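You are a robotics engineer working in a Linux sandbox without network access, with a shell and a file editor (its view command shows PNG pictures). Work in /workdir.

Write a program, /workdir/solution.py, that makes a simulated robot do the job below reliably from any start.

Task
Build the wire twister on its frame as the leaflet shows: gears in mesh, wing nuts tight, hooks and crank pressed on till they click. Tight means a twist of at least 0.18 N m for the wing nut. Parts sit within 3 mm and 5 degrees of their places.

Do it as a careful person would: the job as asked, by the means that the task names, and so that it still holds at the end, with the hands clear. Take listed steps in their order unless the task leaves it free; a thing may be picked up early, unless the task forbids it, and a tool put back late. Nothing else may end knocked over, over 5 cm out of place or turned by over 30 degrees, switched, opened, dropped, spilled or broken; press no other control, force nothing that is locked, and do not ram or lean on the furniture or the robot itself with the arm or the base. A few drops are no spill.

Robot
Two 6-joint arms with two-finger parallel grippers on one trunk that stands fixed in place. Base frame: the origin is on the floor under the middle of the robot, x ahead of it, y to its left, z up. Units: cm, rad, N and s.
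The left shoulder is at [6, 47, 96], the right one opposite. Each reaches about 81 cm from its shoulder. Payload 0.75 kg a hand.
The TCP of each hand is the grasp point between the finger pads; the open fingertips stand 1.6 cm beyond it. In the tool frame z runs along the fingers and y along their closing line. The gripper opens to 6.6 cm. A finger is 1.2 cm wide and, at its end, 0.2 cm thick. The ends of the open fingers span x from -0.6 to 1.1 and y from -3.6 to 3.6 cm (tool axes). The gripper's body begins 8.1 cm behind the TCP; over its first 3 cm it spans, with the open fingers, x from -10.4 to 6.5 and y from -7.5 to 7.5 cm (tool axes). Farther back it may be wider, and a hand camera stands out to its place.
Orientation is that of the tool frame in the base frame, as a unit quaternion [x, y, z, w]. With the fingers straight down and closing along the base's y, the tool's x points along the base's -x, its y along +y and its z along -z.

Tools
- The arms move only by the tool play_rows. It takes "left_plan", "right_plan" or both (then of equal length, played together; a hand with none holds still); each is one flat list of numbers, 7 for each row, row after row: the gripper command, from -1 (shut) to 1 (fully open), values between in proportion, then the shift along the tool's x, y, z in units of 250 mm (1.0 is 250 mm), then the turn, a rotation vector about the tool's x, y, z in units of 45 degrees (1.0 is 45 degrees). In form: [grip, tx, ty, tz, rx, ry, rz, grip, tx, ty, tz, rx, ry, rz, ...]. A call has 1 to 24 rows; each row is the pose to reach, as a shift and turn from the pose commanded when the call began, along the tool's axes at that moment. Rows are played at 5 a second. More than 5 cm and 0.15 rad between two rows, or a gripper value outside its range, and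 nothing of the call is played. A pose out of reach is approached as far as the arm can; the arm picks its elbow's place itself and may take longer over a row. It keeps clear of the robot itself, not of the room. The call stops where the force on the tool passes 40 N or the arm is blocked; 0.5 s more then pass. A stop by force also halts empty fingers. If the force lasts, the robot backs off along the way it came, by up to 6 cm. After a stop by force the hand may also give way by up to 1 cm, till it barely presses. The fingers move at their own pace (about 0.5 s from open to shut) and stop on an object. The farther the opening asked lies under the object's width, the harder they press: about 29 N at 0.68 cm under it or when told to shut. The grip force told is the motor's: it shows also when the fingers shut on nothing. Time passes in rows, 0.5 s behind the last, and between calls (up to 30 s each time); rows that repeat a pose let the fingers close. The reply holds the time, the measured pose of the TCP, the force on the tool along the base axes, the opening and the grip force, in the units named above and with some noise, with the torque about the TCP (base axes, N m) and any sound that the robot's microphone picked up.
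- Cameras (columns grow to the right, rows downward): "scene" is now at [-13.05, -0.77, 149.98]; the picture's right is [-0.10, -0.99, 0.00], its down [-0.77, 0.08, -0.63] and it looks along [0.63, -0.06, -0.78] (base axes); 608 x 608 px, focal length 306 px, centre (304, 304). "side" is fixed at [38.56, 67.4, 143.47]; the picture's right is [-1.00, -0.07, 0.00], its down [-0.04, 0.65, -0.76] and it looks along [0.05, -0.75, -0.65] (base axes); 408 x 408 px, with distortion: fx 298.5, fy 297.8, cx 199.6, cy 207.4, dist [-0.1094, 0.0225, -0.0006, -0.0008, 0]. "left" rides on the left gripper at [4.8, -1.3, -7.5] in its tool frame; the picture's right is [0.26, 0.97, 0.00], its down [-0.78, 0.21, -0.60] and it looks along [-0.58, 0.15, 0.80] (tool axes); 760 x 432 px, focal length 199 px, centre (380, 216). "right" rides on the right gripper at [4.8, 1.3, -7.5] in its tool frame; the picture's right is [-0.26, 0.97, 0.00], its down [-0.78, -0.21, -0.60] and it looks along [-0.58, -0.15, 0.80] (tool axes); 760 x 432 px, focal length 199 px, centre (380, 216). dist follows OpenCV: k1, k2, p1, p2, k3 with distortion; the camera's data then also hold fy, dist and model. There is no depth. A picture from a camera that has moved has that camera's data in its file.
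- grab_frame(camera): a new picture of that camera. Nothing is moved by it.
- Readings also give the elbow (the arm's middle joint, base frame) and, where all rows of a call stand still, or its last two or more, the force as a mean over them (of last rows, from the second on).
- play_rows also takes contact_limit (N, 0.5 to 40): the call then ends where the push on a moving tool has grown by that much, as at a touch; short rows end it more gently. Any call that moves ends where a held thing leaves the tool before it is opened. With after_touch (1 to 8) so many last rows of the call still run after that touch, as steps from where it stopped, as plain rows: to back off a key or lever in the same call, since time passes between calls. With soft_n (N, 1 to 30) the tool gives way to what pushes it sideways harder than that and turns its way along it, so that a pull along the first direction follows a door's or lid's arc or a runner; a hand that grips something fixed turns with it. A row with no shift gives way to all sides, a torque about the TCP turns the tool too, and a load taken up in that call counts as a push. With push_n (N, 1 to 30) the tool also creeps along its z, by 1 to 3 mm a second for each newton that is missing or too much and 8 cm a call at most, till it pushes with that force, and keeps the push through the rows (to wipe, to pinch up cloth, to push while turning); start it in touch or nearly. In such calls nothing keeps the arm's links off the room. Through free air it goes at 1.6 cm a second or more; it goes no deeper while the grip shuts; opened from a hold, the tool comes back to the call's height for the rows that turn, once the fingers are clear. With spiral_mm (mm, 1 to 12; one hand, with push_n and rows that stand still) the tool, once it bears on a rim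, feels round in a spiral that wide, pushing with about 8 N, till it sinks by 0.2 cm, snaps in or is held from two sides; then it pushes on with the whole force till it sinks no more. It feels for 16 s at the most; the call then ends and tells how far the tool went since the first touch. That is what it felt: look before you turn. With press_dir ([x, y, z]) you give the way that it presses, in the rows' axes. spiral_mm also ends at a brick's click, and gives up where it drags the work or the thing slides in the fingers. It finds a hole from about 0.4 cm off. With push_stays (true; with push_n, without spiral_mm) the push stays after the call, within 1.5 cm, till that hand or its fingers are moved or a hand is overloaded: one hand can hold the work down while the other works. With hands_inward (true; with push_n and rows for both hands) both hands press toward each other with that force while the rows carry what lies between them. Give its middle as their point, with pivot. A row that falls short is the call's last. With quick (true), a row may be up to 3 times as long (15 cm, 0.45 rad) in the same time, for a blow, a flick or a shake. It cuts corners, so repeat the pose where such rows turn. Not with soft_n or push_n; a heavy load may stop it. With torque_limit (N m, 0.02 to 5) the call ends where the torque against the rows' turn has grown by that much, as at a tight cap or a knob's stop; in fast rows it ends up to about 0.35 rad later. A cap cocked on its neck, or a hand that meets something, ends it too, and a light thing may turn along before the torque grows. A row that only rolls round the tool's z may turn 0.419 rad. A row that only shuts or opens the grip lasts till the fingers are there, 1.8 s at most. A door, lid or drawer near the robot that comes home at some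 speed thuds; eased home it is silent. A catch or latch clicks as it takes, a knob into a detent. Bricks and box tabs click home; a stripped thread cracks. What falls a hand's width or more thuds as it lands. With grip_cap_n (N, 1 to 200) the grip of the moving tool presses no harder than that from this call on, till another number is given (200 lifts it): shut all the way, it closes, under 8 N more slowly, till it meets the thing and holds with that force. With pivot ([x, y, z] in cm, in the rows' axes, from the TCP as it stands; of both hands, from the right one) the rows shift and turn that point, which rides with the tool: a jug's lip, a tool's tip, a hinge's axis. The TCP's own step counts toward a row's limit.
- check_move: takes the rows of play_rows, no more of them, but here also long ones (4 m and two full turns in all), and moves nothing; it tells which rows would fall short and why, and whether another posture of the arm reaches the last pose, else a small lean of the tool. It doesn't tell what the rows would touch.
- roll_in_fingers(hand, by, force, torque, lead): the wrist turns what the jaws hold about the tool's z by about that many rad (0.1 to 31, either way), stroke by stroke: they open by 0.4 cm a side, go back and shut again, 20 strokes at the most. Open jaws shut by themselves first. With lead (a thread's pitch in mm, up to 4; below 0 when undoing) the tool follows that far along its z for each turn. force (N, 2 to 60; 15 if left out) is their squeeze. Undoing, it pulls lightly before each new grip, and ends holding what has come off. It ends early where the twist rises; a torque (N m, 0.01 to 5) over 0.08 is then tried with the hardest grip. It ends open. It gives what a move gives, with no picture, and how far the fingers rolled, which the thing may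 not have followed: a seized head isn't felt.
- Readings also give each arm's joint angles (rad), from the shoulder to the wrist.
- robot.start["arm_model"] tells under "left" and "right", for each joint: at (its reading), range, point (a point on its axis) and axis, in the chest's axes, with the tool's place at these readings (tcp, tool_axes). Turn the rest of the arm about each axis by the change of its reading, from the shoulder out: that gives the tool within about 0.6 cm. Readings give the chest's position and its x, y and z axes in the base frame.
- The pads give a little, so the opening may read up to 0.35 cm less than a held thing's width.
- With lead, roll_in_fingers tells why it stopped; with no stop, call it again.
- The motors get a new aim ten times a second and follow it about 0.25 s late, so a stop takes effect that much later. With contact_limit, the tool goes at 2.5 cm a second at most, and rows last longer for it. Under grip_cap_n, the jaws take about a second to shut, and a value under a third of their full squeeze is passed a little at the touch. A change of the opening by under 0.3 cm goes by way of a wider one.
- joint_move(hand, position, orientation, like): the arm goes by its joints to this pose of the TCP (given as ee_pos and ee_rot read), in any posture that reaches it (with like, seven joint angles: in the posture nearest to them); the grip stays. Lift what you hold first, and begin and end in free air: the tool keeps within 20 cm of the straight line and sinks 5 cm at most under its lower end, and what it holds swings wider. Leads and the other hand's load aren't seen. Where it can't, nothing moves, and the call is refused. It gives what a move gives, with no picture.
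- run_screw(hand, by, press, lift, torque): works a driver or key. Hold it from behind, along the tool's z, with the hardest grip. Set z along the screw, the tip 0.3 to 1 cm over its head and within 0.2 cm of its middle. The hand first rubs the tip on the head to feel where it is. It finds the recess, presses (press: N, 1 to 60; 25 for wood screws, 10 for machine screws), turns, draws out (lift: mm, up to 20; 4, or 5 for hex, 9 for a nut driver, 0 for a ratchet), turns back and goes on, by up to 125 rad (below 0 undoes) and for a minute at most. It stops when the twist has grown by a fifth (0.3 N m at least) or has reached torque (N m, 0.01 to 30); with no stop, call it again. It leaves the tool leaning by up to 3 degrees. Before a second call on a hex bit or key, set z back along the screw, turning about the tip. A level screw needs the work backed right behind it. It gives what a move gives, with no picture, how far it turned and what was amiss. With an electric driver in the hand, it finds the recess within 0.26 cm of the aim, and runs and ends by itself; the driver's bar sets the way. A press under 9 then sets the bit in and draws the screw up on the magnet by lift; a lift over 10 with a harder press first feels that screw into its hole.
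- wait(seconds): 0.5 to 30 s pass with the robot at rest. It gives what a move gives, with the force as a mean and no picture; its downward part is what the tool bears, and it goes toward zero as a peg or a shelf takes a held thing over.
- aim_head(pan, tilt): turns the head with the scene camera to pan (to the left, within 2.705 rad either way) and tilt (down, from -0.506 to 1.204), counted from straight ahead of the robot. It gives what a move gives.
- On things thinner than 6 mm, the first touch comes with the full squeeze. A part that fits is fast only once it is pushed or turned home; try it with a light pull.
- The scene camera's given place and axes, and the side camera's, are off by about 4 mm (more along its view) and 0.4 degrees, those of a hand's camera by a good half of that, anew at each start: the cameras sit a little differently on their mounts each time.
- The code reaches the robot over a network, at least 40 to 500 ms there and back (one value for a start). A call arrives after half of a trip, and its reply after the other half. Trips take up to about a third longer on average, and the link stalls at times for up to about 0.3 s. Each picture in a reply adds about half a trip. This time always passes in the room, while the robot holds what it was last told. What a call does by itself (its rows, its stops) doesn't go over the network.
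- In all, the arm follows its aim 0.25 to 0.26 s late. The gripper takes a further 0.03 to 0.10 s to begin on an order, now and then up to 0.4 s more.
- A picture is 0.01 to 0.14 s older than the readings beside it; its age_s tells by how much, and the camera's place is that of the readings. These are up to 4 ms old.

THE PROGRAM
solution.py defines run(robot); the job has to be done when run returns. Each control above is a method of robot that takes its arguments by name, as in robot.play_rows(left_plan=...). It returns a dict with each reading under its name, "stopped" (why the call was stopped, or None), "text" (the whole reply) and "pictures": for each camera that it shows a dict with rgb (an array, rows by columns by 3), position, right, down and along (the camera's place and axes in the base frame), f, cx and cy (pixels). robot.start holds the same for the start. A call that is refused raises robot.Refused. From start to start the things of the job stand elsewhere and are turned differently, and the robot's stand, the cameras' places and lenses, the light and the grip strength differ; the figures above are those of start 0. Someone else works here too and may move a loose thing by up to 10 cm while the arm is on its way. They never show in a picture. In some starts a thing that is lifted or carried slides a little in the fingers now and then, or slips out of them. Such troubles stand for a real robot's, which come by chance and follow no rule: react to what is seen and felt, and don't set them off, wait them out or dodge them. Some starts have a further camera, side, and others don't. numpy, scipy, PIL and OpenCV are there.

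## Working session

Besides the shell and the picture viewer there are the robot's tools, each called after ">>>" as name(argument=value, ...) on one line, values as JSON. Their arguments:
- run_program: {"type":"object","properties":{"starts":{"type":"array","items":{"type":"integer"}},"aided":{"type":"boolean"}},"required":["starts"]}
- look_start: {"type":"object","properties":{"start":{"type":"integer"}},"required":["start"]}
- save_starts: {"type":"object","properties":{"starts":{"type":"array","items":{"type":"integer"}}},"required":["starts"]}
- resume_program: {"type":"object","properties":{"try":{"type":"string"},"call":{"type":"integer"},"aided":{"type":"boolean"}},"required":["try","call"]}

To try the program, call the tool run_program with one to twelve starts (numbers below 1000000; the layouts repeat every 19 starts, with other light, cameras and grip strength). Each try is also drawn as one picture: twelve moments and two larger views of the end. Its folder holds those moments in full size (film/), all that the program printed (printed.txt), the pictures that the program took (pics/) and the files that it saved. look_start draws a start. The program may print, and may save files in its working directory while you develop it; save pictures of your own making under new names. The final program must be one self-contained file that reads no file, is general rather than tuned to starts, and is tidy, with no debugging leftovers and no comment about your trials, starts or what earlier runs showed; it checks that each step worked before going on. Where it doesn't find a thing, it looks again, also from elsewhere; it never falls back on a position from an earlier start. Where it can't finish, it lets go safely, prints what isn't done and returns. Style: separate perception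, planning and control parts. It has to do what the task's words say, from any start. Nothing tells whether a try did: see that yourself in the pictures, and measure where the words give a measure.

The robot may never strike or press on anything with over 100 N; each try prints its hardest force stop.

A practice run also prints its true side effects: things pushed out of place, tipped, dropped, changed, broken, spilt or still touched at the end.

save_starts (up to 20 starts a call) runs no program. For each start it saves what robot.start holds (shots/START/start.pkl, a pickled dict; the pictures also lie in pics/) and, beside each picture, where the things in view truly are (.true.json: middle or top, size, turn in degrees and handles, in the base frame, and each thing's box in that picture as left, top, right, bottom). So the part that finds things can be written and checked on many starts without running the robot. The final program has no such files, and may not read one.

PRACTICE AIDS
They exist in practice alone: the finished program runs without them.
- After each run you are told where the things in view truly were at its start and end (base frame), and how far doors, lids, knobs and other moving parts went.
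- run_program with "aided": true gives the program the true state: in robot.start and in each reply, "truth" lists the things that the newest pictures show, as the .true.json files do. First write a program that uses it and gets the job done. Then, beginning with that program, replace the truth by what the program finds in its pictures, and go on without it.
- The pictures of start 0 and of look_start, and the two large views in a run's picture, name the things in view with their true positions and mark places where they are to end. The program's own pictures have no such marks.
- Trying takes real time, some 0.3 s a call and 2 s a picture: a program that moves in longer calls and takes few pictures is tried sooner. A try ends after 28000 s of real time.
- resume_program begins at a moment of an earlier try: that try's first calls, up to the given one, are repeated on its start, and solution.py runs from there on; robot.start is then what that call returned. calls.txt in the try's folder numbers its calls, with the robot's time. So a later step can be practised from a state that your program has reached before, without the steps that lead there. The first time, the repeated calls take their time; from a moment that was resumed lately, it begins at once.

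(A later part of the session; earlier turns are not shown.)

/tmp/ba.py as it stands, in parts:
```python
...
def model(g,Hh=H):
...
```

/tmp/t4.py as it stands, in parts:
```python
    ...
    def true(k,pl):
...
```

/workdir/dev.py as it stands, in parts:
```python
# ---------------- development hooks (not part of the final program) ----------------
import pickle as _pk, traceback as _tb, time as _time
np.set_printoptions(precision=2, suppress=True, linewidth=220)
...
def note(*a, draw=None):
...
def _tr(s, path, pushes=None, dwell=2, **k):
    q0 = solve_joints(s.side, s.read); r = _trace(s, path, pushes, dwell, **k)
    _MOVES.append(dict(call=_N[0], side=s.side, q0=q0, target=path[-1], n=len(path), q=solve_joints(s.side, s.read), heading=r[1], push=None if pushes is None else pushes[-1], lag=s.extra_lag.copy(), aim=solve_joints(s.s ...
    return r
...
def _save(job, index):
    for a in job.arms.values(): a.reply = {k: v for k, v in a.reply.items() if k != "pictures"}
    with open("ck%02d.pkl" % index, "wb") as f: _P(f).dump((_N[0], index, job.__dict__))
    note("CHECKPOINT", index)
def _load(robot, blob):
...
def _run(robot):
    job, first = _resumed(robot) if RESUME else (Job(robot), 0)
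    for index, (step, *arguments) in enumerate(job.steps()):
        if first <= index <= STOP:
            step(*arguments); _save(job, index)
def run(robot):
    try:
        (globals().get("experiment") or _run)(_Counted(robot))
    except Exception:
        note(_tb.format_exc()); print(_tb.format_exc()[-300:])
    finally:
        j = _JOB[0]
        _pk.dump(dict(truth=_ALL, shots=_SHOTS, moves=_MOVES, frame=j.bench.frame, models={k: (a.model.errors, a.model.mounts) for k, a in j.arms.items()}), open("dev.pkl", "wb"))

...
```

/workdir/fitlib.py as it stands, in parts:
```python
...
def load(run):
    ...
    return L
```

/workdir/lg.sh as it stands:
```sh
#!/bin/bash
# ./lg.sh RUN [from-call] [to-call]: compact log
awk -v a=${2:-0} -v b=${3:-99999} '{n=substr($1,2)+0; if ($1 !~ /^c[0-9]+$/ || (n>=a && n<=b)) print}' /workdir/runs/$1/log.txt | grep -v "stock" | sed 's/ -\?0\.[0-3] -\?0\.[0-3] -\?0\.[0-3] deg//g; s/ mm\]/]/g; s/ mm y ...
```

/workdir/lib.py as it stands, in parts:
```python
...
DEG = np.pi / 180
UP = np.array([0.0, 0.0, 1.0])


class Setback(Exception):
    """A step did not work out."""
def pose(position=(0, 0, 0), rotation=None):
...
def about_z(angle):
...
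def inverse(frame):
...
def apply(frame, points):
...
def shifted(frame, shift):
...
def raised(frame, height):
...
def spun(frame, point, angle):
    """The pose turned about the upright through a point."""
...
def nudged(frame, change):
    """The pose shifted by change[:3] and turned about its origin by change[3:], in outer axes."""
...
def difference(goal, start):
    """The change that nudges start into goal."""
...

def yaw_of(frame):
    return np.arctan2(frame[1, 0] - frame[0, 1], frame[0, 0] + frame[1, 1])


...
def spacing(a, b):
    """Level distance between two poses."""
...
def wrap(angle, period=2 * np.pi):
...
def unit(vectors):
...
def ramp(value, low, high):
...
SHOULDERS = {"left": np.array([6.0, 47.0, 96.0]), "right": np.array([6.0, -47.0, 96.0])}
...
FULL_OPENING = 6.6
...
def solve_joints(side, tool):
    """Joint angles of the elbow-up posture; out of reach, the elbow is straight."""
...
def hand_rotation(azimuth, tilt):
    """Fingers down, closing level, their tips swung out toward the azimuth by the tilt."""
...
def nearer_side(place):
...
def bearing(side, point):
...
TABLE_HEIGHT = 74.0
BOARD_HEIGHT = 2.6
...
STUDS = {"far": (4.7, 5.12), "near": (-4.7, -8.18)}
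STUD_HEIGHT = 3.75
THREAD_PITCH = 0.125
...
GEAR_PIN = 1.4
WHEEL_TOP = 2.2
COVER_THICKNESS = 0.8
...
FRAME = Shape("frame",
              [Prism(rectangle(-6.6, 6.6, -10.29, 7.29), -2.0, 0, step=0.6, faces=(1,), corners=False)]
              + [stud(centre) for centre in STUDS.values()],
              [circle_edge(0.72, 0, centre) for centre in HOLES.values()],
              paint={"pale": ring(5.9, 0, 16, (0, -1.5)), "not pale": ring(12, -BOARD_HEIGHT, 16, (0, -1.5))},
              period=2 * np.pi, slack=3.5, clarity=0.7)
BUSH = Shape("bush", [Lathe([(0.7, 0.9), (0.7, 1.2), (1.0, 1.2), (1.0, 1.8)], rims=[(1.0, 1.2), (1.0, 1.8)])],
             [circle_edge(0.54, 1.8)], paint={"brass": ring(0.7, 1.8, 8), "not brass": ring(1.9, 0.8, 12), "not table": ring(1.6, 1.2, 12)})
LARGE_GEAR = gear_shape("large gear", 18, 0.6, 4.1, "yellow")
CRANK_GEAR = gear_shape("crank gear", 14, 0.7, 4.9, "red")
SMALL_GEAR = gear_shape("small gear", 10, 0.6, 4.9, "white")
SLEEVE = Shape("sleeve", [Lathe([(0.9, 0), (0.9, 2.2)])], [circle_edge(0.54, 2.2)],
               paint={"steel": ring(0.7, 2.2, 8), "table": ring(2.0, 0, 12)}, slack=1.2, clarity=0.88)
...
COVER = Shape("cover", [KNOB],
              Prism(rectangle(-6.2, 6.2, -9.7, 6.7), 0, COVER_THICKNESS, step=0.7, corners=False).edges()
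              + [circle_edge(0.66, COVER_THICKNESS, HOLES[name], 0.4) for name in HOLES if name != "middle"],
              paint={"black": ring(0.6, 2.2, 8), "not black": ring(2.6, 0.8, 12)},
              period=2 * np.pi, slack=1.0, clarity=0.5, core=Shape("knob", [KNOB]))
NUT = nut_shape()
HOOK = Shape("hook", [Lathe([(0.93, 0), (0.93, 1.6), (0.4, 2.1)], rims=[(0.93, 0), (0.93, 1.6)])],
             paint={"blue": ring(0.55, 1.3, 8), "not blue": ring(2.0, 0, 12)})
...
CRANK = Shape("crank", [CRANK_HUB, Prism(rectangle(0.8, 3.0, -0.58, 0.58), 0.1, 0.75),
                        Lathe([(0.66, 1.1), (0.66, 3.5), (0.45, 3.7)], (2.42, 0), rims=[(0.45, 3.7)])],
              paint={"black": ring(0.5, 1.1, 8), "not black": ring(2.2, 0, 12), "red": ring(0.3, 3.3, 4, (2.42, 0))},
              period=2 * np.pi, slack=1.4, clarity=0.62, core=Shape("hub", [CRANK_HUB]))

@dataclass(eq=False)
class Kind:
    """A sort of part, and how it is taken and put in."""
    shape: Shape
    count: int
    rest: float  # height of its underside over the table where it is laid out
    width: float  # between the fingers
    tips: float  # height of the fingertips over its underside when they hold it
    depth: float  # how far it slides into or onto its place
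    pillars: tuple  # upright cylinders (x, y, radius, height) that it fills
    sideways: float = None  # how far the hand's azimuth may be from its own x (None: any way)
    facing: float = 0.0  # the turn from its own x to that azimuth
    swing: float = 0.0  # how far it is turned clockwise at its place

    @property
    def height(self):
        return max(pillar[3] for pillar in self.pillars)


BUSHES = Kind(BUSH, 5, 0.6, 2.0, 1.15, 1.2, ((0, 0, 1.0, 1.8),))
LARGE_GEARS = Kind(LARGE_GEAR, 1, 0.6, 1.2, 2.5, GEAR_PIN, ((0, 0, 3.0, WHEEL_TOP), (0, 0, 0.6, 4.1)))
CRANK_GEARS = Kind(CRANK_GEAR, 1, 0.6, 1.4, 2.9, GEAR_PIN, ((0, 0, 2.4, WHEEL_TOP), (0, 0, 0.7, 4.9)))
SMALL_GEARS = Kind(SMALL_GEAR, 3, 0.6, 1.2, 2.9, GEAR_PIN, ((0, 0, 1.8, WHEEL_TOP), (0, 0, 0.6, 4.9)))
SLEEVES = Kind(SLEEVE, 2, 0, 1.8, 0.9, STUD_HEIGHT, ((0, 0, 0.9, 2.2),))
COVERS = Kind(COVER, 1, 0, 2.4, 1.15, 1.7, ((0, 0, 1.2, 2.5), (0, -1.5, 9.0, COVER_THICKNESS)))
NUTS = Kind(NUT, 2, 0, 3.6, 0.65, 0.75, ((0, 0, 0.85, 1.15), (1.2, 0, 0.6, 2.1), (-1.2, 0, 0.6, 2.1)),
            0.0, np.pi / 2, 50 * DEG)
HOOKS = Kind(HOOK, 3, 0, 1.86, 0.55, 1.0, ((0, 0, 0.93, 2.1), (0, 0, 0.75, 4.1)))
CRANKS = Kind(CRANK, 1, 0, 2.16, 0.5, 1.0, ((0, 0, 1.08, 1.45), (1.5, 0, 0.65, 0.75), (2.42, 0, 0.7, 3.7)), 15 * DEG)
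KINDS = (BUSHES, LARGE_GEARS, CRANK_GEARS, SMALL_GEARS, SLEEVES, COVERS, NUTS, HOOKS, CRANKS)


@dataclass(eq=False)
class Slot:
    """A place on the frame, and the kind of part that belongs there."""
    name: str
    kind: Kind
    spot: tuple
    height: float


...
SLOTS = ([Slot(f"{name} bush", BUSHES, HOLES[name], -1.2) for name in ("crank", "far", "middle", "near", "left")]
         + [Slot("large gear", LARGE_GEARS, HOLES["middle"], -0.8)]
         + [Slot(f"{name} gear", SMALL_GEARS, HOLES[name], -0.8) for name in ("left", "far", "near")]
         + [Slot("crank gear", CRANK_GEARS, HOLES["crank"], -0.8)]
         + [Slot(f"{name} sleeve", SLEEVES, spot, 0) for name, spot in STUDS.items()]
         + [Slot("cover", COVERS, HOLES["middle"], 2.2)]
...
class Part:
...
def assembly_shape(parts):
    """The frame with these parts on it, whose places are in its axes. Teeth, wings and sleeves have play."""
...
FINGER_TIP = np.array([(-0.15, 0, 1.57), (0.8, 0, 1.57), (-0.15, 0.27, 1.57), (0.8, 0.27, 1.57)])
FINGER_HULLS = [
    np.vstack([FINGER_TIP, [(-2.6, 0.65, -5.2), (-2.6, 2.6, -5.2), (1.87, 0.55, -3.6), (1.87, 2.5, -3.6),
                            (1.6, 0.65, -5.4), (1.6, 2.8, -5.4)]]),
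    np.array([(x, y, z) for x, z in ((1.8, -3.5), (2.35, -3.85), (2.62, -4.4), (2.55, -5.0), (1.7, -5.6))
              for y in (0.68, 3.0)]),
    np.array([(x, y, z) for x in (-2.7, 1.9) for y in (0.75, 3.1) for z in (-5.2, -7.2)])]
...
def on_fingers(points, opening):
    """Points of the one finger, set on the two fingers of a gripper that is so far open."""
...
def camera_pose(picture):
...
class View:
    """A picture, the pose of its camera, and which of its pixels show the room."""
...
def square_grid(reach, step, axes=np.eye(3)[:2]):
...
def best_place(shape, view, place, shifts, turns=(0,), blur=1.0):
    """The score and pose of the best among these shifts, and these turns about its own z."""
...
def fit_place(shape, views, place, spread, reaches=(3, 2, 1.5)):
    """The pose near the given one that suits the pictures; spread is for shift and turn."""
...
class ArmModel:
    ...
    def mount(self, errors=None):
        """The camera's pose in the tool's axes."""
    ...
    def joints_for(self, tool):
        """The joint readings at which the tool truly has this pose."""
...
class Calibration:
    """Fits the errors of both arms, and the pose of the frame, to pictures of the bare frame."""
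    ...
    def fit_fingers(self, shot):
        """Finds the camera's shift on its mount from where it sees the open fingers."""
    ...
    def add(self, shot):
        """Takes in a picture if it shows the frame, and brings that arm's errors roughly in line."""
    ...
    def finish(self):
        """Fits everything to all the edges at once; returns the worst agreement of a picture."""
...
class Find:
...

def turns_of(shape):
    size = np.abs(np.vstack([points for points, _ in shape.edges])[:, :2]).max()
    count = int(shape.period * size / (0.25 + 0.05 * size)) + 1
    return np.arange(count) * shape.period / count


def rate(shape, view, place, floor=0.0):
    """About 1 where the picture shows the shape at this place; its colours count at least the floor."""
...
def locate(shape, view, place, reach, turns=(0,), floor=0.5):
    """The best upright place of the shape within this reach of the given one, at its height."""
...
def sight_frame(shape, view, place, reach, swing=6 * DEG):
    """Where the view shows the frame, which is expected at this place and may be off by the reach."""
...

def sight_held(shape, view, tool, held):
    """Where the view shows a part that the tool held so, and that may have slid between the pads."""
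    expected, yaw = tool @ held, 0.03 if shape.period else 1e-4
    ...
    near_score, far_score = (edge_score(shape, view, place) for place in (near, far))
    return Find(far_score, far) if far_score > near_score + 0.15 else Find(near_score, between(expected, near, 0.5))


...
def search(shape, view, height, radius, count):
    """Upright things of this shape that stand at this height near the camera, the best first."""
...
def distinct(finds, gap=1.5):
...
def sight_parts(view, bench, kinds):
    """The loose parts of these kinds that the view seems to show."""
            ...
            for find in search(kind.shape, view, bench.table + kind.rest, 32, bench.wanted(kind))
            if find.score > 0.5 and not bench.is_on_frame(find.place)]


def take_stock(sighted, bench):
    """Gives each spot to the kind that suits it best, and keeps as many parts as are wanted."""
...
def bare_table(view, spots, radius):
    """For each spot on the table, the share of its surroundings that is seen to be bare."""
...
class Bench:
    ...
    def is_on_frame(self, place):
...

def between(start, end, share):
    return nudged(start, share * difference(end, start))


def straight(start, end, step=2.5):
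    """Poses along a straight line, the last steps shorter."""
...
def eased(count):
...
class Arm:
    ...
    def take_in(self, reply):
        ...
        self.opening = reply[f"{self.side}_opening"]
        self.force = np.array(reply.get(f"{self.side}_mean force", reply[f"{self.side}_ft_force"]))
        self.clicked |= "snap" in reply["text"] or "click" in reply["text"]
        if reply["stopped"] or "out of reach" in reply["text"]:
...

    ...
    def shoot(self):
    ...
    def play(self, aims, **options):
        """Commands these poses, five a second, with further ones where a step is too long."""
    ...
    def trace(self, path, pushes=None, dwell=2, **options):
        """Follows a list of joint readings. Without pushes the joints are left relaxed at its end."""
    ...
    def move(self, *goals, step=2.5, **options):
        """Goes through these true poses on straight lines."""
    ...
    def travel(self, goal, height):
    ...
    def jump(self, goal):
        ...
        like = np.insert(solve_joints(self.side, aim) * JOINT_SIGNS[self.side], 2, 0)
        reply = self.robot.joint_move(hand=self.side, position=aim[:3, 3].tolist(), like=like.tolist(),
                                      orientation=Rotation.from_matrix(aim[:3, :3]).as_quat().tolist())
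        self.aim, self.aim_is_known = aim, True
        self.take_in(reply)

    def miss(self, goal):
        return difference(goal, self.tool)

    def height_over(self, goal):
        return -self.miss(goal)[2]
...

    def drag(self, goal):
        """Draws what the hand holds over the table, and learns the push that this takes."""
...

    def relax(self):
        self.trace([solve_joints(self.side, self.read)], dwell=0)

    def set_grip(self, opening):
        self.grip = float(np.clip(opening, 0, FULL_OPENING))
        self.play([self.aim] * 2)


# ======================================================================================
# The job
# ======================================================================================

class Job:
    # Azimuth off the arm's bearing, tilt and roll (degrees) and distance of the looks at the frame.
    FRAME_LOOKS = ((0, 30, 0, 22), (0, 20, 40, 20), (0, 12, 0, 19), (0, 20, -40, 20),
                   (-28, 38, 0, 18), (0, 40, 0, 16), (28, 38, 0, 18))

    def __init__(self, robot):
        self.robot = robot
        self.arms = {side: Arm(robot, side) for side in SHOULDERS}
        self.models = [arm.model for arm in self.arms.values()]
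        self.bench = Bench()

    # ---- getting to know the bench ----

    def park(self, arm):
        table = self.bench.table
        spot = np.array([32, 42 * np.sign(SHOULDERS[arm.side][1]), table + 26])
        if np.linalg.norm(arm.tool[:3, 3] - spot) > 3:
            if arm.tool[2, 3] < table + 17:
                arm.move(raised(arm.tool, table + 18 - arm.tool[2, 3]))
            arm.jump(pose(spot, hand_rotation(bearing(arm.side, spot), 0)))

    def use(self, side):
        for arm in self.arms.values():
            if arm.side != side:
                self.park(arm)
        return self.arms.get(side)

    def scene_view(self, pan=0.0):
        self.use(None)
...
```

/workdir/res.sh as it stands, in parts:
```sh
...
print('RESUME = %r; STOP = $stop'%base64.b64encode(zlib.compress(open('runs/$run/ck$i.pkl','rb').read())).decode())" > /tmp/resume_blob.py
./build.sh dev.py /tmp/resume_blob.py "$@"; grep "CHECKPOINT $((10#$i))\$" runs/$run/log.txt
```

View /workdir/start0/pics/000_scene.png

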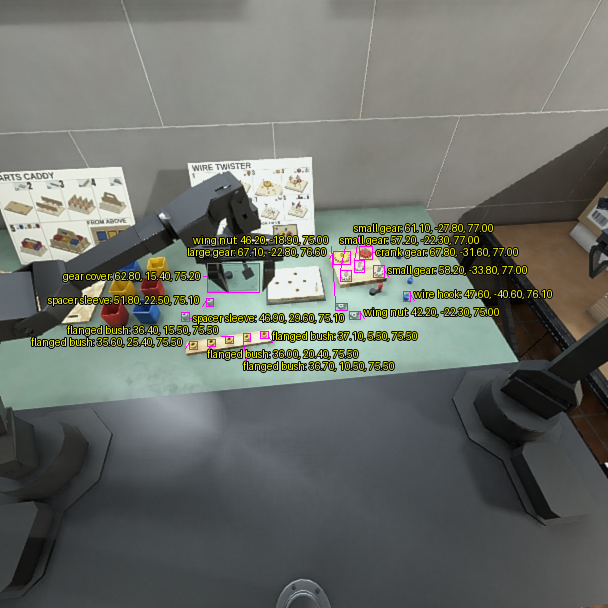

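```bash
cd /workdir && ./lg.sh 031_start22 306 | cut -c1-170 | grep -v "look\|hover\|closed" | head -130; cat runs/031_start22/printed.txt | head; cat /tmp/x5.py; cat ds.py; cat /tmp/t6.py
```

```text
c306 PLAN sleeve right [ 3. 57.45 37.74] .01
c316 held 1.67 (.62 .62 .64) [-.01 . -. ] [-.01 -. -. ] [.0 .0 .0] #76 T(-3.9 -6.3 -.6)
c316 frame .54 [-1.5 .7 0] #77
c319 mouth miss [.6 0 2.0]
c320 lowered [-.3 .2 3.0] [-1.59 -1.1 2.92]
c321 pressed [-.3 -.1 .8] [3.93 2.89 5.83]
c325 frame .48 [.5 .1 0] #78
c325 placed .53 [.1 -.4 0] #79 T(-3.3 -5.3 -1.1)
c325 CHECKPOINT 13
c327 PLAN cover left [ 39. -57.21 -56.86] 1.24
c338 held 2.45 (.52 .55 .55) [-.01 .02 .03] [-.01 .03 .03] [.2 0 -.1] #82
c338 frame .26 [.2 -.1 .0] #83
c339 mouth miss [.2 .5 -2.0]
c340 lowered [.4 -.4 5.9] [ .63 -1.1 2.44]
c341 pressed [-.8 .8 .4 mm .4 .2 -.2 deg] [ 4.44 -4.07 6.79]
c345 frame .35 [.3 -.3 .0] #84
c345 placed .99 [.1 -.5 .0] #85
c345 CHECKPOINT 14
c345 shift 0
c347 PLAN wing nut right [ 6. 16.33 57.83] .36
c357 held 3.49 (.32 .57 .56) [ .11 .02 -. ] [.11 .04 .01] [-.4 -.4 -.1] #88 T(-2.8 -4.9 -2.6 mm yaw -2 tilt 0)
c357 frame .49 [-.7 -.1 0] #89
c365 on stud [-2.3 -2.1 -9.1 mm -.6 .8 -.1 deg]
c366 swung [-.2 -.4 -8.2]
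c370 frame .57 [.2 0 0 mm .0 .0 -.5 deg] #90
c370 placed .92 [-.1 .0 0 mm .0 .0 .8 deg] #91 T(-3.7 -5.6 -.9 mm yaw -1 tilt 0)
c375 stroke 0 -60.42 113.94 [-.7 -.3 1.1] None .07 
c399 stroke 4 -113.98 113.78 [-.1 .5 .2] None .04 
c423 stroke 8 -113.93 113.74 [-.4 -.3 .8] None .01 
c446 TEXT play_rows stopped in row 14 (right hand): the torque grew by the amount asked; the commanded pose is now the measured one
c447 stroke 12 -114.00 -30.37 [.6 -1.3 -2.3] stopped in row 14 (right hand): the torque grew by the amount asked; the commanded pose is now the measured one -.02 nut [51.
c450 frame .54 [-.4 -.3 0] #92
c450 nut .59 [.0 .1 .1 mm 0 0 3.3 deg] #93 T(-3.5 -5.3 -1.3 mm yaw -1 tilt 0)
c457 TEXT play_rows stopped in row 18 (right hand): the torque grew by the amount asked; the commanded pose is now the measured one
c458 stroke 0 -81.74 -12.09 [-.5 .8 -.5] stopped in row 18 (right hand): the torque grew by the amount asked; the commanded pose is now the measured one .15 nut [51.7, -1
c461 frame .53 [-.3 .1 0] #94
c461 nut .58 [-.1 .2 .4 mm 0 0 -2.6 deg] #95 T(-3.1 -5.5 -1.5 mm yaw -1 tilt 0)
c461 CHECKPOINT 15
c461 shift 14
c463 PLAN cover left [ 39. -54.62 -54.62] 1.29
c471 drawn [7.8 9.7 -.6 mm .1 -.1 1.0 deg] [-.06 7. . ] 2.39
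c472 drawn [12.6 14.7 -.7 mm .1 -.1 1.8 deg] [.87 8.16 . ] 2.39
c473 drawn [13.3 15.8 -.8 mm .3 .1 1.9 deg] [2.38 9.92 . ] 2.39
c474 drawn [9.1 11.7 -1.3 mm 0 .5 1.4 deg] [ 3.98 11.81 . ] 2.39
c475 TEXT play_rows stopped in row 10 (left hand): the arm was blocked; the commanded pose is now the measured one
c480 frame .50 [1.7 -3.2 .0 mm .0 0 -2.6 deg] #98
c480 frame off its goal [-1.5 -38.5 .0 mm .0 0 -2.6 deg]
c480 SETBACK the frame did not slide to its place
c501 PLAN cover left [ 18. -47.55 -44.91] .29
c509 drawn [5.7 10.5 -.4 mm .6 .2 1.0 deg] [.35 6.99 . ] 2.43
c510 drawn [9.2 14.4 -.6 mm .5 .1 1.4 deg] [1.04 8.25 . ] 2.43
c511 drawn [10.0 14.8 -.6 mm .1 .2 1.7 deg] [2.14 9.98 . ] 2.43
c512 drawn [10.1 13.5 -.6 mm 0 -.3 1.7 deg] [ 3.35 11.76 . ] 2.43
c513 TEXT play_rows stopped in row 6 (left hand): the arm was blocked; the commanded pose is now the measured one
c518 frame .54 [.9 -1.2 0 mm .0 0 -.4 deg] #101
c518 frame off its goal [-8.8 -14.9 .0 mm .0 0 -3.0 deg]
c524 relay at [30. 1. 74.12] (.12 .27 .07 .12 .27 .07 .17 .27)
c524 PLAN wing nut right [ . .71 87.55] .07
c535 held 3.49 (.52 .51 .51) [ .01 .01 -. ] [ .01 .01 -. ] [-.1 0 .0] #104 T(-1.0 -3.7 -1.9 mm yaw -2 tilt 0)
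c541 PLAN wing nut left [ 18. -92.45 -9.95] .60
c551 held 3.49 (.50 .57 .56) [-.05 -.01 .02] [-.05 -.02 .01] [.3 -.1 0] #107 T(1.6 -7.6 -2.4 mm yaw -1 tilt 1)
c551 frame .56 [1.6 -.1 .0] #108
c553 on stud [.6 .7 -8.0]
c554 swung [.4 .7 -8.1]
c558 frame .44 [-.5 -.5 0 mm .0 .0 .4 deg] #109
c558 placed .89 [.4 -.8 0 mm .0 .0 -.7 deg] #110 T(.9 -6.3 -.9 mm yaw -2 tilt 0)
c564 stroke 0 -59.53 113.94 [-1.4 -1.6 1.6] None .03 
c588 stroke 4 -114.18 113.92 [-1.4 -1.6 .5] None .00 
c612 stroke 8 -113.85 113.68 [-1.5 -2.6 .8] None .02 
c637 TEXT play_rows stopped in row 11 (left hand): the torque grew by the amount asked; the commanded pose is now the measured one
c638 stroke 12 -114.21 -50.99 [0 .8 -2.8 mm .4 -.1 .1 deg] stopped in row 11 (left hand): the torque grew by the amount asked; the commanded pose is now the measured one 
c641 frame .50 [1.0 .8 .0 mm .0 0 -.5 deg] #111
c641 nut .53 [.0 -.1 .1 mm .0 .0 .8 deg] #112 T(-.1 -7.5 -1.2 mm yaw -1 tilt 0)
c648 TEXT play_rows stopped in row 16 (left hand): the torque grew by the amount asked; the commanded pose is now the measured one
c649 stroke 0 -99.25 -36.51 [-.2 .8 .4] stopped in row 16 (left hand): the torque grew by the amount asked; the commanded pose is now the measured one .14 nut [60.8, 14.8
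c652 frame .56 [-.1 -.1 .0] #113
c652 nut .51 [.1 -.2 -.2 mm .0 .0 .5 deg] #114 T(0 -7.2 -1.0 mm yaw -1 tilt 0)
c652 PLAN cover left [ 39. -56.1 -52.8] 1.26
c663 drawn [-8.0 -14.0 .6 mm -.3 -.2 -1.1 deg] [ .42 -6.99 -. ] 2.44
c664 drawn [-14.8 -19.9 .4 mm -.2 -.1 -2.0 deg] [-.54 -8.67 . ] 2.44
c665 drawn [-13.4 -16.0 .6 mm -.2 -.1 -1.9 deg] [ -2.32 -11.06 . ] 2.44
c666 TEXT play_rows stopped in row 11 (left hand): the arm was blocked; the commanded pose is now the measured one
c671 frame .46 [-2.9 3.9 0 mm .0 0 -4.8 deg] #117
c671 frame off its goal [4.5 43.0 .0 mm .0 0 -8.1 deg]
c671 SETBACK the frame did not slide to its place
c693 PLAN cover right [36. 43.49 51.55] 1.02
c701 drawn [5.9 -9.2 .3 mm -.5 .3 -.9 deg] [-.88 -6.94 . ] 2.39
c702 drawn [8.1 -11.4 .1 mm -.1 .3 -1.5 deg] [-.17 -8.05 . ] 2.41
c703 drawn [8.5 -9.3 .2 mm .2 .3 -1.7 deg] [ .8 -9.42 . ] 2.41
c704 drawn [8.2 -8.6 0 mm .4 .1 -1.5 deg] [ 1.82 -10.54 . ] 2.41
c705 drawn [7.9 -8.2 .1 mm .3 .3 -1.4 deg] [ 2.8 -11.57 . ] 2.41
c706 drawn [7.9 -8.3 .0 mm .3 .2 -1.5 deg] [ 3.75 -12.56 . ] 2.41
c711 frame .51 [.9 1.0 .0] #120
c711 frame off its goal [-7.2 8.3 .0 mm .0 0 -8.2 deg]
c711 CHECKPOINT 16
c711 PLAN hook right [ 36. -27.85 44.29] 1.35
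c723 held 1.75 (.62 .71 .68) [-.07 -.01 .05] [-.07 -.01 .01] [.3 .2 .0] #123
c723 frame .43 [1.6 .5 .0] #124
c725 mouth miss [.5 -.1 .1]
c726 lowered [-.3 .0 1.5 mm -.1 .4 -.3 deg] [-1.32 -.88 4.57]
c727 rubbed [1.2 .9 6.9] [16.25 14.36 -4.12]
c728 TEXT play_rows heard: snap
c728 pressed 3 [.4 -.3 -1.1] [-12.24 -10.76 6.91] 1.75
c732 frame .43 [.1 .0 .0] #125
c732 placed .94 [.0 .3 0] #126
c732 CHECKPOINT 17
c732 PLAN hook right [ 30. -29.96 48.44] 1.10
c744 held 1.75 (.47 .43 .55) [ .03 .01 -.01] [-.11 -.02 .03] [-.1 -.1 0] #129
c744 frame .54 [-1.5 -.3 0] #130
c745 mouth miss [-.1 .3 .7]
c746 lowered [-.1 -.1 2.7] [-9.06 -6.49 5.79]
c747 pressed 3 [.2 -.4 -.7] [1.1 1.33 7.26] 1.75
c748 pressed 6 [.1 -.2 -.8] [-9.37 -6.27 7.52] 1.75
c749 pressed 10 [.6 .2 -.7] [5.33 4.03 3.33] 1.75
c750 pressed 15 [.0 .1 -.5] [ .25 .73 17.13] 1.75
c751 TEXT play_rows heard: snap
c751 pressed 20 [1.5 1.2 -.4] [-5.82 -3.37 14.39] 1.75
c755 frame .51 [-.2 -.5 0] #131
c755 placed .93 [0 .2 .0] #132
c755 CHECKPOINT 18
c755 PLAN hook right [ 18. -34.27 43.29] .61
c767 held 1.78 (.55 .59 .59) [ .03 . -. ] [ .04 -.01 .01] [-.1 -.1 0] #135 T(-1.9 -5.6 -2.5)
c767 frame .50 [-.3 1.2 0] #136
c768 mouth miss [.1 -.3 .2]
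c769 lowered [.7 .6 5.5] [-4.09 -3.29 3.2 ]
c770 TEXT play_rows heard: snap
c770 pressed 3 [-.2 0 -1.8] [-9.86 -8.77 9.02] 1.78
c774 frame .51 [0 -.2 0] #137
c774 placed .98 [.7 .4 0] #138 T(-2.5 -5.9 -.1)
c774 CHECKPOINT 19

def dragtest(job, shift, lift):
    bench, cover = job.bench, job.bench.fitted(COVERS).place
    goal = shifted(bench.frame, shift)
    transfer = bench.plan(job.models, [Part(COVERS, bench.frame @ cover)], goal @ cover, True)
    arm, held = job.arms[transfer.side], job.grip(transfer)
    start = arm.tool; end = shifted(start, shift); way = unit(np.array(shift, float))
    push, pushed = 5 * way + lift * UP, 0 * UP
    for share in np.arange(1, 6) / 5:
        stage = between(start, end, share)
        path = [arm.model.joints_for(t) for t in straight(arm.tool, stage, 0.5)]
        free = arm.trace(path, np.linspace(pushed, push, len(path) + 1)[1:], dwell=3)[0]
        note("drawn", lift, arm.miss(stage), push, "dq0 %.0f" % (1000 * (solve_joints(arm.side, arm.aim)[0] - arm.joints[0])), arm.force, brief(arm, share in (.6,)))
        if not free: break
        pushed, push = push, push + 0.8 * arm.miss(stage)[:3] * (1, 1, 0)
    arm.relax()
    bench.frame = shifted(bench.frame, ((arm.tool @ held) - bench.frame @ cover)[:3, 3] * (1, 1, 0))
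    job.let_go(arm, COVERS); job.track_frame(arm.shoot().view(), 1.5)
    note("after", [(t["name"][:9], t["centre"], t["yaw"], t["tilt"]) for t in _TRUTH if "cover" in t["name"] or "nut" in t["name"]])
def experiment(robot):
    job,_=_resumed(robot)
    b=job.bench=Bench(); b.frame,b.table,b.loose=job.frame,job.table,job.loose; job.models=[a.model for a in job.arms.values()]
    b.built={s:Part(p.kind,inverse(b.frame)@p.place) for s,p in zip(SLOTS,job.built)}
    for a in job.arms.values(): a.aim_is_known=False; a.clicked=False
    job.fasten(SLOTS[13])
    dragtest(job, (0, 12, 0), 3); dragtest(job, (0, -12, 0), 3)
    dragtest(job, (0, 12, 0), 6); dragtest(job, (0, -12, 0), 6)
"""survey pictures of dev runs, with the truth of their layout"""
from off import *
import lib,io,os
def checkpoint(run,i):
    class U(pickle.Unpickler):
        def persistent_load(s,k): return None if k=='robot' else eval(k,vars(lib))
    return U(open(f'/workdir/runs/{run}/ck{i:02d}.pkl','rb')).load()[2]
NAMES={'flanged bush':BUSHES,'large gear':LARGE_GEARS,'crank gear':CRANK_GEARS,'small gear':SMALL_GEARS,'spacer sleeve':SLEEVES,'gear cover':COVERS,'wing nut':NUTS,'wire hook':HOOKS,'twister crank':CRANKS}
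def layout_truth(n):
    out=[]
    for f in glob.glob(f'/workdir/shots/{n%19}/**/*.true.json',recursive=True):
        t=json.load(open(f)); t=t if isinstance(t,list) else t['things']
        for e in t:
            if 'centre' in e and not any(np.allclose(e['centre'],o['centre'],atol=.3) for o in out): out.append(e)
    return out
def hand_files(run): return [f for f in sorted(glob.glob(f'/workdir/runs/{run}/pics/*.png'),key=lambda f:int(os.path.basename(f).split('_')[0])) if ('left' in f or 'right' in f) and not os.path.basename(f).startswith('000')]
def shot_of(f,models,opening=0):
    p=json.load(open(f[:-3]+'json'));p['rgb']=cv2.imread(f)[...,::-1];side='left' if 'left' in f else 'right';m=models[side]
    read=camera_pose(p)@inverse(m.mount()@inverse(m.mount_error()))
    return Shot(m,p,solve_joints(side,read),opening)
def survey_shots(run):
    ck=checkpoint(run,0);models={s:a.model for s,a in ck['arms'].items()};out=[]
    for f in hand_files(run)[14:]:
        s=shot_of(f,models);s.file=f
        if abs(s.tool()[2,3]-ck['bench'].table-20)>1.5: break
        out.append(s)
    return out,ck['bench']
import sys;sys.path.insert(0,'/workdir')
from ds import *
SH={k.shape.name:k.shape for k in KINDS};ims=[]
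for s in (21,22,23,26,28):
    V,d=run_views(f'031_start{s}');M={}
    for k,(e,m) in d['models'].items(): M[k]=ArmModel(k);M[k].errors=e;M[k].mounts=m
    o=[]
    for x in V:
        if x['tag']!='held': continue
        sh=SH[x['shape']];tool=x['camera']@inverse(M[x['side']].mount());pl=x['place']
        if s==23 and x['n']==62: pl=shifted(pl,[.2,.26,.14])
        f=sight_held(sh,x['v'],tool,inverse(tool)@pl);r=difference(f.place,pl)
        # synthetic: pretend we expected it 6 mm higher
        g=sight_held(sh,x['v'],tool,inverse(tool)@raised(pl,.6));e=difference(g.place,pl)
        o.append('%s %.2f%s/%.1f,%.1f'%(sh.name[:3],f.score,'' if np.linalg.norm(r[:3])<.07 else ' JUMP%s'%(np.r_[r[:3]*10,r[3:]/DEG].round(1)),10*np.linalg.norm(e[:2]),10*e[2]))
    print(s,' | '.join(o))
```

```bash
cd /workdir && cp -r src /tmp/src_bak3 && grep -h calibrated runs/031_*/log.txt | cut -c1-80; for k in bush "large gear" "small gear" "crank gear" sleeve cover "wing nut" hook crank; do echo -n "$k: "; cat runs/031_*/log.txt runs/030*/log.txt | awk -v k="$k" '$2=="PLAN"{n=$3; if($4!="left"&&$4!="right") n=n" "$4} n==k && $2=="look"{printf "%s",$3} n==k && $2=="hover"{printf "/%s ",$4} n==k && $2=="placed"{printf "[%s] ",$3}' | sed 's/0\././g; s/)//g' | cut -c1-330; echo; done; python3 - <<'E'
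import sys;sys.path.insert(0,'/workdir')
import json,glob
seen={}
for n in range(19):
    for f in glob.glob(f'/workdir/shots/{n}/**/*.true.json',recursive=True):
        t=json.load(open(f)); t=t if isinstance(t,list) else t['things']
        for e in t: seen.setdefault(e['name'],[]).append(e)
for k,v in seen.items(): print(k,len(v),{a:b for a,b in v[0].items() if a not in('box','name')})
E
```

```text
c35 calibrated 0.84 [56.19 -3.45 76.68] -0.10
c35 calibrated 0.80 [56.68 -4.1  76.53] -0.60
c35 calibrated 0.80 [56.72 -2.88 76.72] 1.31
c35 calibrated 0.82 [56.76 -2.84 76.73] 0.61
c35 calibrated 0.83 [57.15 -3.37 76.58] 0.49
c35 calibrated 0.83 [56.5  -3.24 76.62] -0.10
c35 calibrated 0.85 [56.11 -3.56 76.65] -0.03
c35 calibrated 0.82 [57.2  -3.62 76.6 ] -0.17
c37 calibrated 0.84 [56.37 -3.71 76.67] -0.21
c35 calibrated 0.84 [56.76 -3.71 76.62] -0.15
c35 calibrated 0.84 [56.2  -3.31 76.59] -0.02
c35 calibrated 0.81 [56.55 -3.23 76.58] -0.02
bush: .92/1.07 .90/.96 [.92] .90/.96 [1.00] .87/.89 [1.07] .81/.92 [.98] .88/.97 [1.04] .80/.96 [1.12] .91/.94 [1.06] .83/.90 [.97] .83/.91 [.91] .91/.93 [1.07] .66/.91 [.97] .92/1.04 [1.00] .90/.98 [.96] .78/.85 [1.04] .74/.76 [1.10] .88/1.05 [1.08] .97/1.00 [1.01] .87/.90 [1.03] .94/.96 [.92] .96/1.00 [.91] .69/1.03 [1.08] .94/1.01 

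large gear: 1.11/1.24 [1.04] 1.13/1.17 [1.01] 1.08/1.21 [1.00] 1.16/1.25 [1.11] 1.11/1.18 [1.07] 

small gear: 1.02/1.04 [.96] .90/1.09 [.93] 1.02/1.02 [1.21] 1.00/1.06 [.96] 1.06/1.08 [1.00] 1.23/1.28 [1.30] 1.04/1.06 [.81] 1.02/1.12 [.89] 1.08/1.19 [1.07] .75/.89 [.88] .90/.96 [.89] .97/1.04 [1.01] 1.12/1.03 [.82] .95/1.01 [.89] 1.14/1.12 [.93] 

crank gear: 1.02/1.05 [1.00] .98/1.07 [1.08] 1.03/1.14 [.90] 1.07/1.04 [1.02] 1.07/1.12 [.87] 

sleeve: .96/.88 [.45] .79/.60 1.01/.92 1.04/.89 [.60] .96/.65 [.39] 1.04/1.04 .99/1.03 [.53] 1.02/.73 [.51] 1.00/.96 .95/.91 [.59] 1.11/1.01 [.52] 1.03/.96 1.06/.92 [.49] 1.15/1.09 [.57] 

cover: .83/1.01 .58/.45 .57/.45 .56/.44 .92/.91 [.99] .85/.94 1.26/1.14 .84/.87 .87/.99 .93/.96 [1.03] .88/1.02 .85/.95 .78/.90 .87/1.01 .96/.93 [.87] .85/.88 .95/1.24 .83/.70 .98/1.10 1.04/1.07 .98/.97 

wing nut: 1.06/1.09 [.92] 1.01/1.05 1.10/1.09 [.89] 1.03/1.04 [.67] .97/1.07 1.08/1.13 [1.02] 1.14/1.13 [1.02] 1.07/1.10 1.01/1.13 [1.03] .92/1.07 [.70] 1.05/1.09 1.03/1.09 [.95] 

hook: .92/.90 [.94] .92/.92 [.93] .97/.92 [.98] .94/.99 [1.07] 1.10/1.04 [1.01] 1.08/1.09 [1.15] 1.03/1.06 [1.04] .99/.96 [1.04] 

crank: .91/.89 [.94] .90/.90 [.87] 

flanged bush 380 {'centre': [35.6, 25.4, 75.5], 'size': [2.0, 2.0, 1.8], 'yaw': -86.0, 'tilt': 0, 'foot_top_z': [74.6, 76.4]}
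large gear 76 {'centre': [67.1, -22.8, 76.6], 'size': [6.0, 5.9, 4.1], 'yaw': -85.0, 'tilt': 0, 'foot_top_z': [74.6, 78.7]}
small gear 228 {'centre': [57.2, -22.3, 77.0], 'size': [3.6, 3.4, 4.9], 'yaw': -85.0, 'tilt': 0, 'foot_top_z': [74.6, 79.5]}
crank gear 76 {'centre': [67.8, -31.6, 77.0], 'size': [4.8, 4.7, 4.9], 'yaw': -85.0, 'tilt': 0, 'foot_top_z': [74.6, 79.5]}
spacer sleeve 152 {'centre': [46.9, 29.6, 75.1], 'size': [1.8, 1.8, 2.2], 'yaw': -109.0, 'tilt': 0, 'foot_top_z': [74.0, 76.2]}
gear cover 76 {'centre': [62.8, 15.4, 75.2], 'size': [16.4, 12.4, 2.5], 'yaw': -93.0, 'tilt': 0, 'foot_top_z': [74.0, 76.5]}
wing nut 152 {'centre': [42.2, -22.3, 75.0], 'size': [3.6, 1.7, 2.1], 'yaw': -79.0, 'tilt': 0, 'foot_top_z': [74.0, 76.1]}
wire hook 76 {'centre': [47.6, -40.6, 76.1], 'size': [1.9, 1.9, 4.1], 'yaw': -94.0, 'tilt': 0, 'foot_top_z': [74.0, 78.1]}
```

```bash
cd /workdir && python3 - <<'E'
import re
def sub(path, old, new, count=1):
    s=open(path).read(); assert old in s, (path, old); open(path,'w').write(s.replace(old,new,count))
sub('src/a_geometry.py','''def yaw_of(frame):''','''def between(start, end, share):
    return nudged(start, share * difference(end, start))


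def yaw_of(frame):''')
sub('src/a_geometry.py','''UP = np.array([0.0, 0.0, 1.0])
''','''UP = np.array([0.0, 0.0, 1.0])
LEVEL = np.array([1.0, 1.0, 0.0])
''')
sub('src/c_kit.py','SLEEVES = Kind(SLEEVE, 2, 0, 1.8, 0.9,','SLEEVES = Kind(SLEEVE, 2, 0, 1.8, 0.6,')
sub('src/f_search.py','''def sight_held(shape, view, tool, held):
    """Where the view shows a part that the tool held so, and that may have slid between the pads."""''','''def sight_held(shape, view, tool, held, doubt):
    """Where the view shows a part that the tool held so; a slide between the pads must outweigh the doubt."""''')
sub('src/f_search.py','''    return Find(far_score, far) if far_score > near_score + 0.15 else Find(near_score, between(expected, near, 0.5))
''','''    return Find(far_score, far) if far_score > near_score + doubt else Find(near_score, between(expected, near, 0.5))


def sight_on_axis(shape, view, seat, reach):
    """Where the view shows a part that sits on the axis of its seat, up to this reach over it."""
    _, place = best_place(shape, view, seat, np.outer(np.arange(-0.1, reach, 0.05), UP), turns_of(shape, 0.15))
    place = fit_place(shape, [view], place, [0.03, 0.03, 0.2, 0.002, 0.002, 0.1 if shape.period else 1e-4], (2, 1.5))
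    return Find(rate(shape, view, place, 0.5), place)
''')
sub('src/f_search.py','''def turns_of(shape):
    size = np.abs(np.vstack([points for points, _ in shape.edges])[:, :2]).max()
    count = int(shape.period * size / (0.25 + 0.05 * size)) + 1''','''def turns_of(shape, step=0.25):
    """The turns at which the shape looks different, so close that its rim moves by about this step."""
    size = np.abs(np.vstack([points for points, _ in shape.edges])[:, :2]).max()
    count = int(shape.period * size / (step + 0.2 * step * size)) + 1''')
sub('src/f_search.py','''            if find.score > 0.5 and not bench.is_on_frame(find.place)]''','''            if find.score > 0.5 and bench.may_lie_at(kind, find.place)]''')
E
cat > src/g_planning.py <<'E'
# ======================================================================================
# Planning: which hand holds a part, and how
# ======================================================================================

SPARE_OPENING = 1.3
FORK_HEIGHT = 0.8
GRIPPER_BODY = np.array([(x, y, -8.1) for x in (-10.4, -5, 0, 3) for y in np.linspace(-7.5, 7.5, 9)]
                        + [(6.5, y, -8.1) for y in np.linspace(-3.5, 3.5, 5)])
FINGER_SKIN = np.array([a + (b - a) * share for hull in FINGER_HULLS[:2] for a, b in itertools.combinations(hull, 2)
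                        for share in (0, 0.25, 0.5, 0.75, 1)])
FINGER_SKIN = np.unique(np.round(FINGER_SKIN / 0.2), axis=0) * 0.2


def posture_cost(model, tool):
    """Nothing for an easy posture, more near a limit or a straight wrist, infinite out of reach."""
    joints = model.joints_for(tool)
    room = min((joints[2] - 0.53) / 0.2, (1.2 - joints[1]) / 0.08, (joints[4] - 0.2) / 0.25,
               (1.75 - joints[4]) / 0.2, (1.9 - abs(joints[3])) / 0.6, (2.8 - abs(joints[5])) / 0.5)
    return np.inf if room < 0 else (1 - min(room, 1)) ** 2


def pillars_of(parts):
    """Rows of x, y, radius and top of the upright cylinders that these parts fill."""
    rows = [np.r_[apply(part.place, (x, y, 0))[:2], radius, part.place[2, 3] + height]
            for part in parts for x, y, radius, height in part.kind.pillars]
    return np.reshape(rows, (-1, 4))


def gaps(points, pillars):
    """For each point the distance to the nearest of these cylinders."""
    beside = np.linalg.norm(points[:, None, :2] - pillars[:, :2], axis=-1) - pillars[:, 2]
    return np.maximum(beside, points[:, 2:] - pillars[:, 3]).min(axis=1, initial=np.inf)


def clearance(tool, opening, pillars):
    """The least distance between the hand and these cylinders."""
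    pillars = pillars[np.linalg.norm(pillars[:, :2] - tool[:2, 3], axis=1) < 16 + pillars[:, 2]]
    points = apply(tool, np.vstack(on_fingers(FINGER_SKIN, opening) + [GRIPPER_BODY]))
    return gaps(points[points[:, 2] < pillars[:, 3].max(initial=0) + 2], pillars).min(initial=np.inf)


def grasp_pose(kind, position, azimuth, tilt):
    """The tool's pose with the pads on the axis of an upright part that stands at this position."""
    rotation = hand_rotation(azimuth, tilt)
    lowest = FINGER_TIP[1]
    on_axis = FINGER_TIP[:2].mean(0) + [0.3 * np.sin(tilt), 0, 0]
    offset = np.r_[-(rotation @ on_axis)[:2], kind.tips - (rotation @ lowest)[2]]
    return pose(position + offset, rotation)


def grasp_cost(model, kind, position, azimuth, tilt, pillars, snags):
    """The hand must keep off the pillars, and had better keep off the snags, which are only roughly known."""
    tool = grasp_pose(kind, position, azimuth, tilt)
    cost = posture_cost(model, tool)
    if np.isfinite(cost):
        cost = max(cost, posture_cost(model, raised(tool, 6)))
    if not np.isfinite(cost):
        return cost
    room, rough_room = (clearance(tool, kind.width + SPARE_OPENING, rows) for rows in (pillars, snags))
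    if room < 0.15:
        return np.inf
    return (cost + 2 * (1 - min(room, 1)) ** 2 + 2 * ramp(-rough_room, -0.7, 1.0)
            + 0.1 * wrap(azimuth - bearing(model.side, position)) ** 2)


def azimuth_pairs(side, part, goal, keyed):
    """Azimuths of the hand where it takes the part, and where it sets it down (turned as the goal, if keyed)."""
    kind, here, there = part.kind, bearing(side, part.place[:3, 3]), bearing(side, goal[:3, 3])
    if kind.sideways is None:
        picks = here + np.arange(-90, 91, 10) * DEG
    else:
        along = here + wrap(yaw_of(part.place) + kind.facing - here, np.pi)
        picks = np.unique(np.add.outer(along + np.pi * np.arange(-1, 2), kind.sideways * np.arange(-1, 2)))
    for pick in picks[np.abs(picks - here) < 125 * DEG]:
        places = there + np.arange(-60, 61, 10) * DEG
        if keyed:
            period = kind.shape.period
            places = there + wrap(pick + yaw_of(goal) - yaw_of(part.place) - there, period) + period * np.arange(-2, 3)
        yield from ((pick, place) for place in places[np.abs(places - there) < 125 * DEG])


@dataclass
class Transfer:
    """How a hand takes a part and sets it down."""
    part: Part
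    side: str
    tilt: float
    pick_turn: float  # the hand's azimuth, counted from the part's x
    place_azimuth: float
    keyed: bool  # whether the part has to end turned as its goal is
    cost: float
    held: np.ndarray = None  # the part's pose in the tool's axes, once it is gripped

    def grasp(self):
        place = self.part.place
        return grasp_pose(self.part.kind, place[:3, 3], yaw_of(place) + self.pick_turn, self.tilt)

    def arrival(self, goal):
        """The goal, turned as the held part is to arrive there."""
        kind = self.part.kind
        yaw = yaw_of(grasp_pose(kind, goal[:3, 3], self.place_azimuth, self.tilt) @ self.held)
        return pose(goal[:3, 3], about_z(yaw + (wrap(yaw_of(goal) - yaw, kind.shape.period) if self.keyed else 0)))


def plan_transfer(model, bench, part, goal, keyed, swing):
    """The cheapest way for this arm to bring the part to the goal, and to turn it there by the swing."""
    pillars, ends = bench.pillars(part.place, goal), (part.place, goal)
    snags = [bench.snags_at(place) for place in ends]

    @functools.cache
    def rounded_cost(end, degrees, tilt):
        return grasp_cost(model, part.kind, ends[end][:3, 3], degrees * DEG, tilt, pillars, snags[end])

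    def cost(end, azimuth, tilt):
        return rounded_cost(end, 2 * round(azimuth / (2 * DEG)), tilt)

    best, pairs = None, list(azimuth_pairs(model.side, part, goal, keyed))
    for tilt in np.arange(0, 46, 3) * DEG:
        for pick, place in pairs:
            limit, total = best.cost if best else np.inf, 2.5 * tilt ** 2
            if total < limit:
                total += max(cost(1, place, tilt), cost(1, place - swing, tilt))
            if total < limit:
                total += cost(0, pick, tilt)
            if total < limit:
                best = Transfer(part, model.side, tilt, pick - yaw_of(part.place), place, keyed, total)
    return best


def best_transfer(models, bench, parts, goal, keyed, swing=0.0):
    """The cheapest transfer of one of these parts to the goal by one of these arms, or None."""
    options = [plan_transfer(model, bench, part, goal, keyed, swing) for part in parts for model in models]
    return min(filter(None, options), key=lambda option: option.cost, default=None)


def plan_relay(giver, taker, bench, kind, spots, goal, keyed):
    """A transfer by the one arm, and its goal: the spot from which the other arm best takes the part on."""
    options, oblong = [], kind.sideways is not None
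    for spot, turned in itertools.product(spots, (0, 30 * DEG, -30 * DEG) if oblong else (0,)):
        stop = spot.place @ pose(rotation=about_z(bearing(taker.side, spot.place[:3, 3]) + turned - kind.facing))
        second = plan_transfer(taker, bench, Part(kind, stop), goal, keyed, kind.swing)
        first = second and best_transfer([giver], bench, bench.stock(kind), stop, oblong or keyed)
        if first:
            options.append((first.cost + second.cost - 0.1 * min(spot.score, 6), first, stop))
        if len(options) == 8:
            break
    if not options:
        raise Setback(f"there is no way to pass a {kind.shape.name} to the {taker.side} hand")
    return min(options, key=lambda option: option[0])[1:]


def fork_pose(position, azimuth, tilt, roll):
    """The tool's pose with its fingertips on either side of a wing nut's hub, rolled clockwise by so much."""
    leaning = hand_rotation(azimuth, tilt)
    rotation = leaning @ about_z(roll)
    between_tips = position + FORK_HEIGHT * UP - 0.6 * np.sin(tilt) * leaning[:, 0]
    return pose(between_tips - rotation @ FINGER_TIP[:2].mean(0), rotation)


def fork_tilt(model, position, limit):
    """The least tilt at which this arm works at ease on a wing nut, or None."""
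    for tilt in np.arange(0, limit + DEG, 3 * DEG):
        if posture_cost(model, fork_pose(position, bearing(model.side, position), tilt, 0)) == 0:
            return tilt
    return None


def working_place(models, frame, slot):
    """The place nearest to the frame's, along the table's edge, where a hand is nearly upright on this wing nut."""
    for shift in sorted(range(-25, 26), key=abs):
        position = apply(frame, (*slot.spot, slot.height)) + (0, shift, 0)
        if any(fork_tilt(model, position, 15 * DEG) is not None for model in models):
            return shifted(frame, (0, shift + np.sign(shift), 0))
    raise Setback(f"the {slot.name} is out of reach")


def within_reach(model, tool):
    """The pose, drawn in toward the shoulder as far as need be."""
    inward = unit((SHOULDERS[model.side] - tool[:3, 3]) * LEVEL)
    for _ in range(30):
        joints = model.joints_for(tool)
        if joints[2] > 0.55 and joints[1] < 1.19:
            break
        tool = shifted(tool, 0.6 * inward)
    return tool


def viewing_pose(model, target, rotation, distance):
    """A pose from which the camera sees the target just below the fingertips."""
    camera = model.mount()
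    ray = camera[:3, :3] @ unit(np.array([0, -0.33, 1]))
    return within_reach(model, pose(target - rotation @ (camera[:3, 3] + distance * ray), rotation))


class Bench:
    """What is known of the frame, of the parts on it (placed in its axes) and of the loose parts."""

    def __init__(self):
        self.frame, self.table = None, TABLE_HEIGHT
        self.loose, self.built = [], {}
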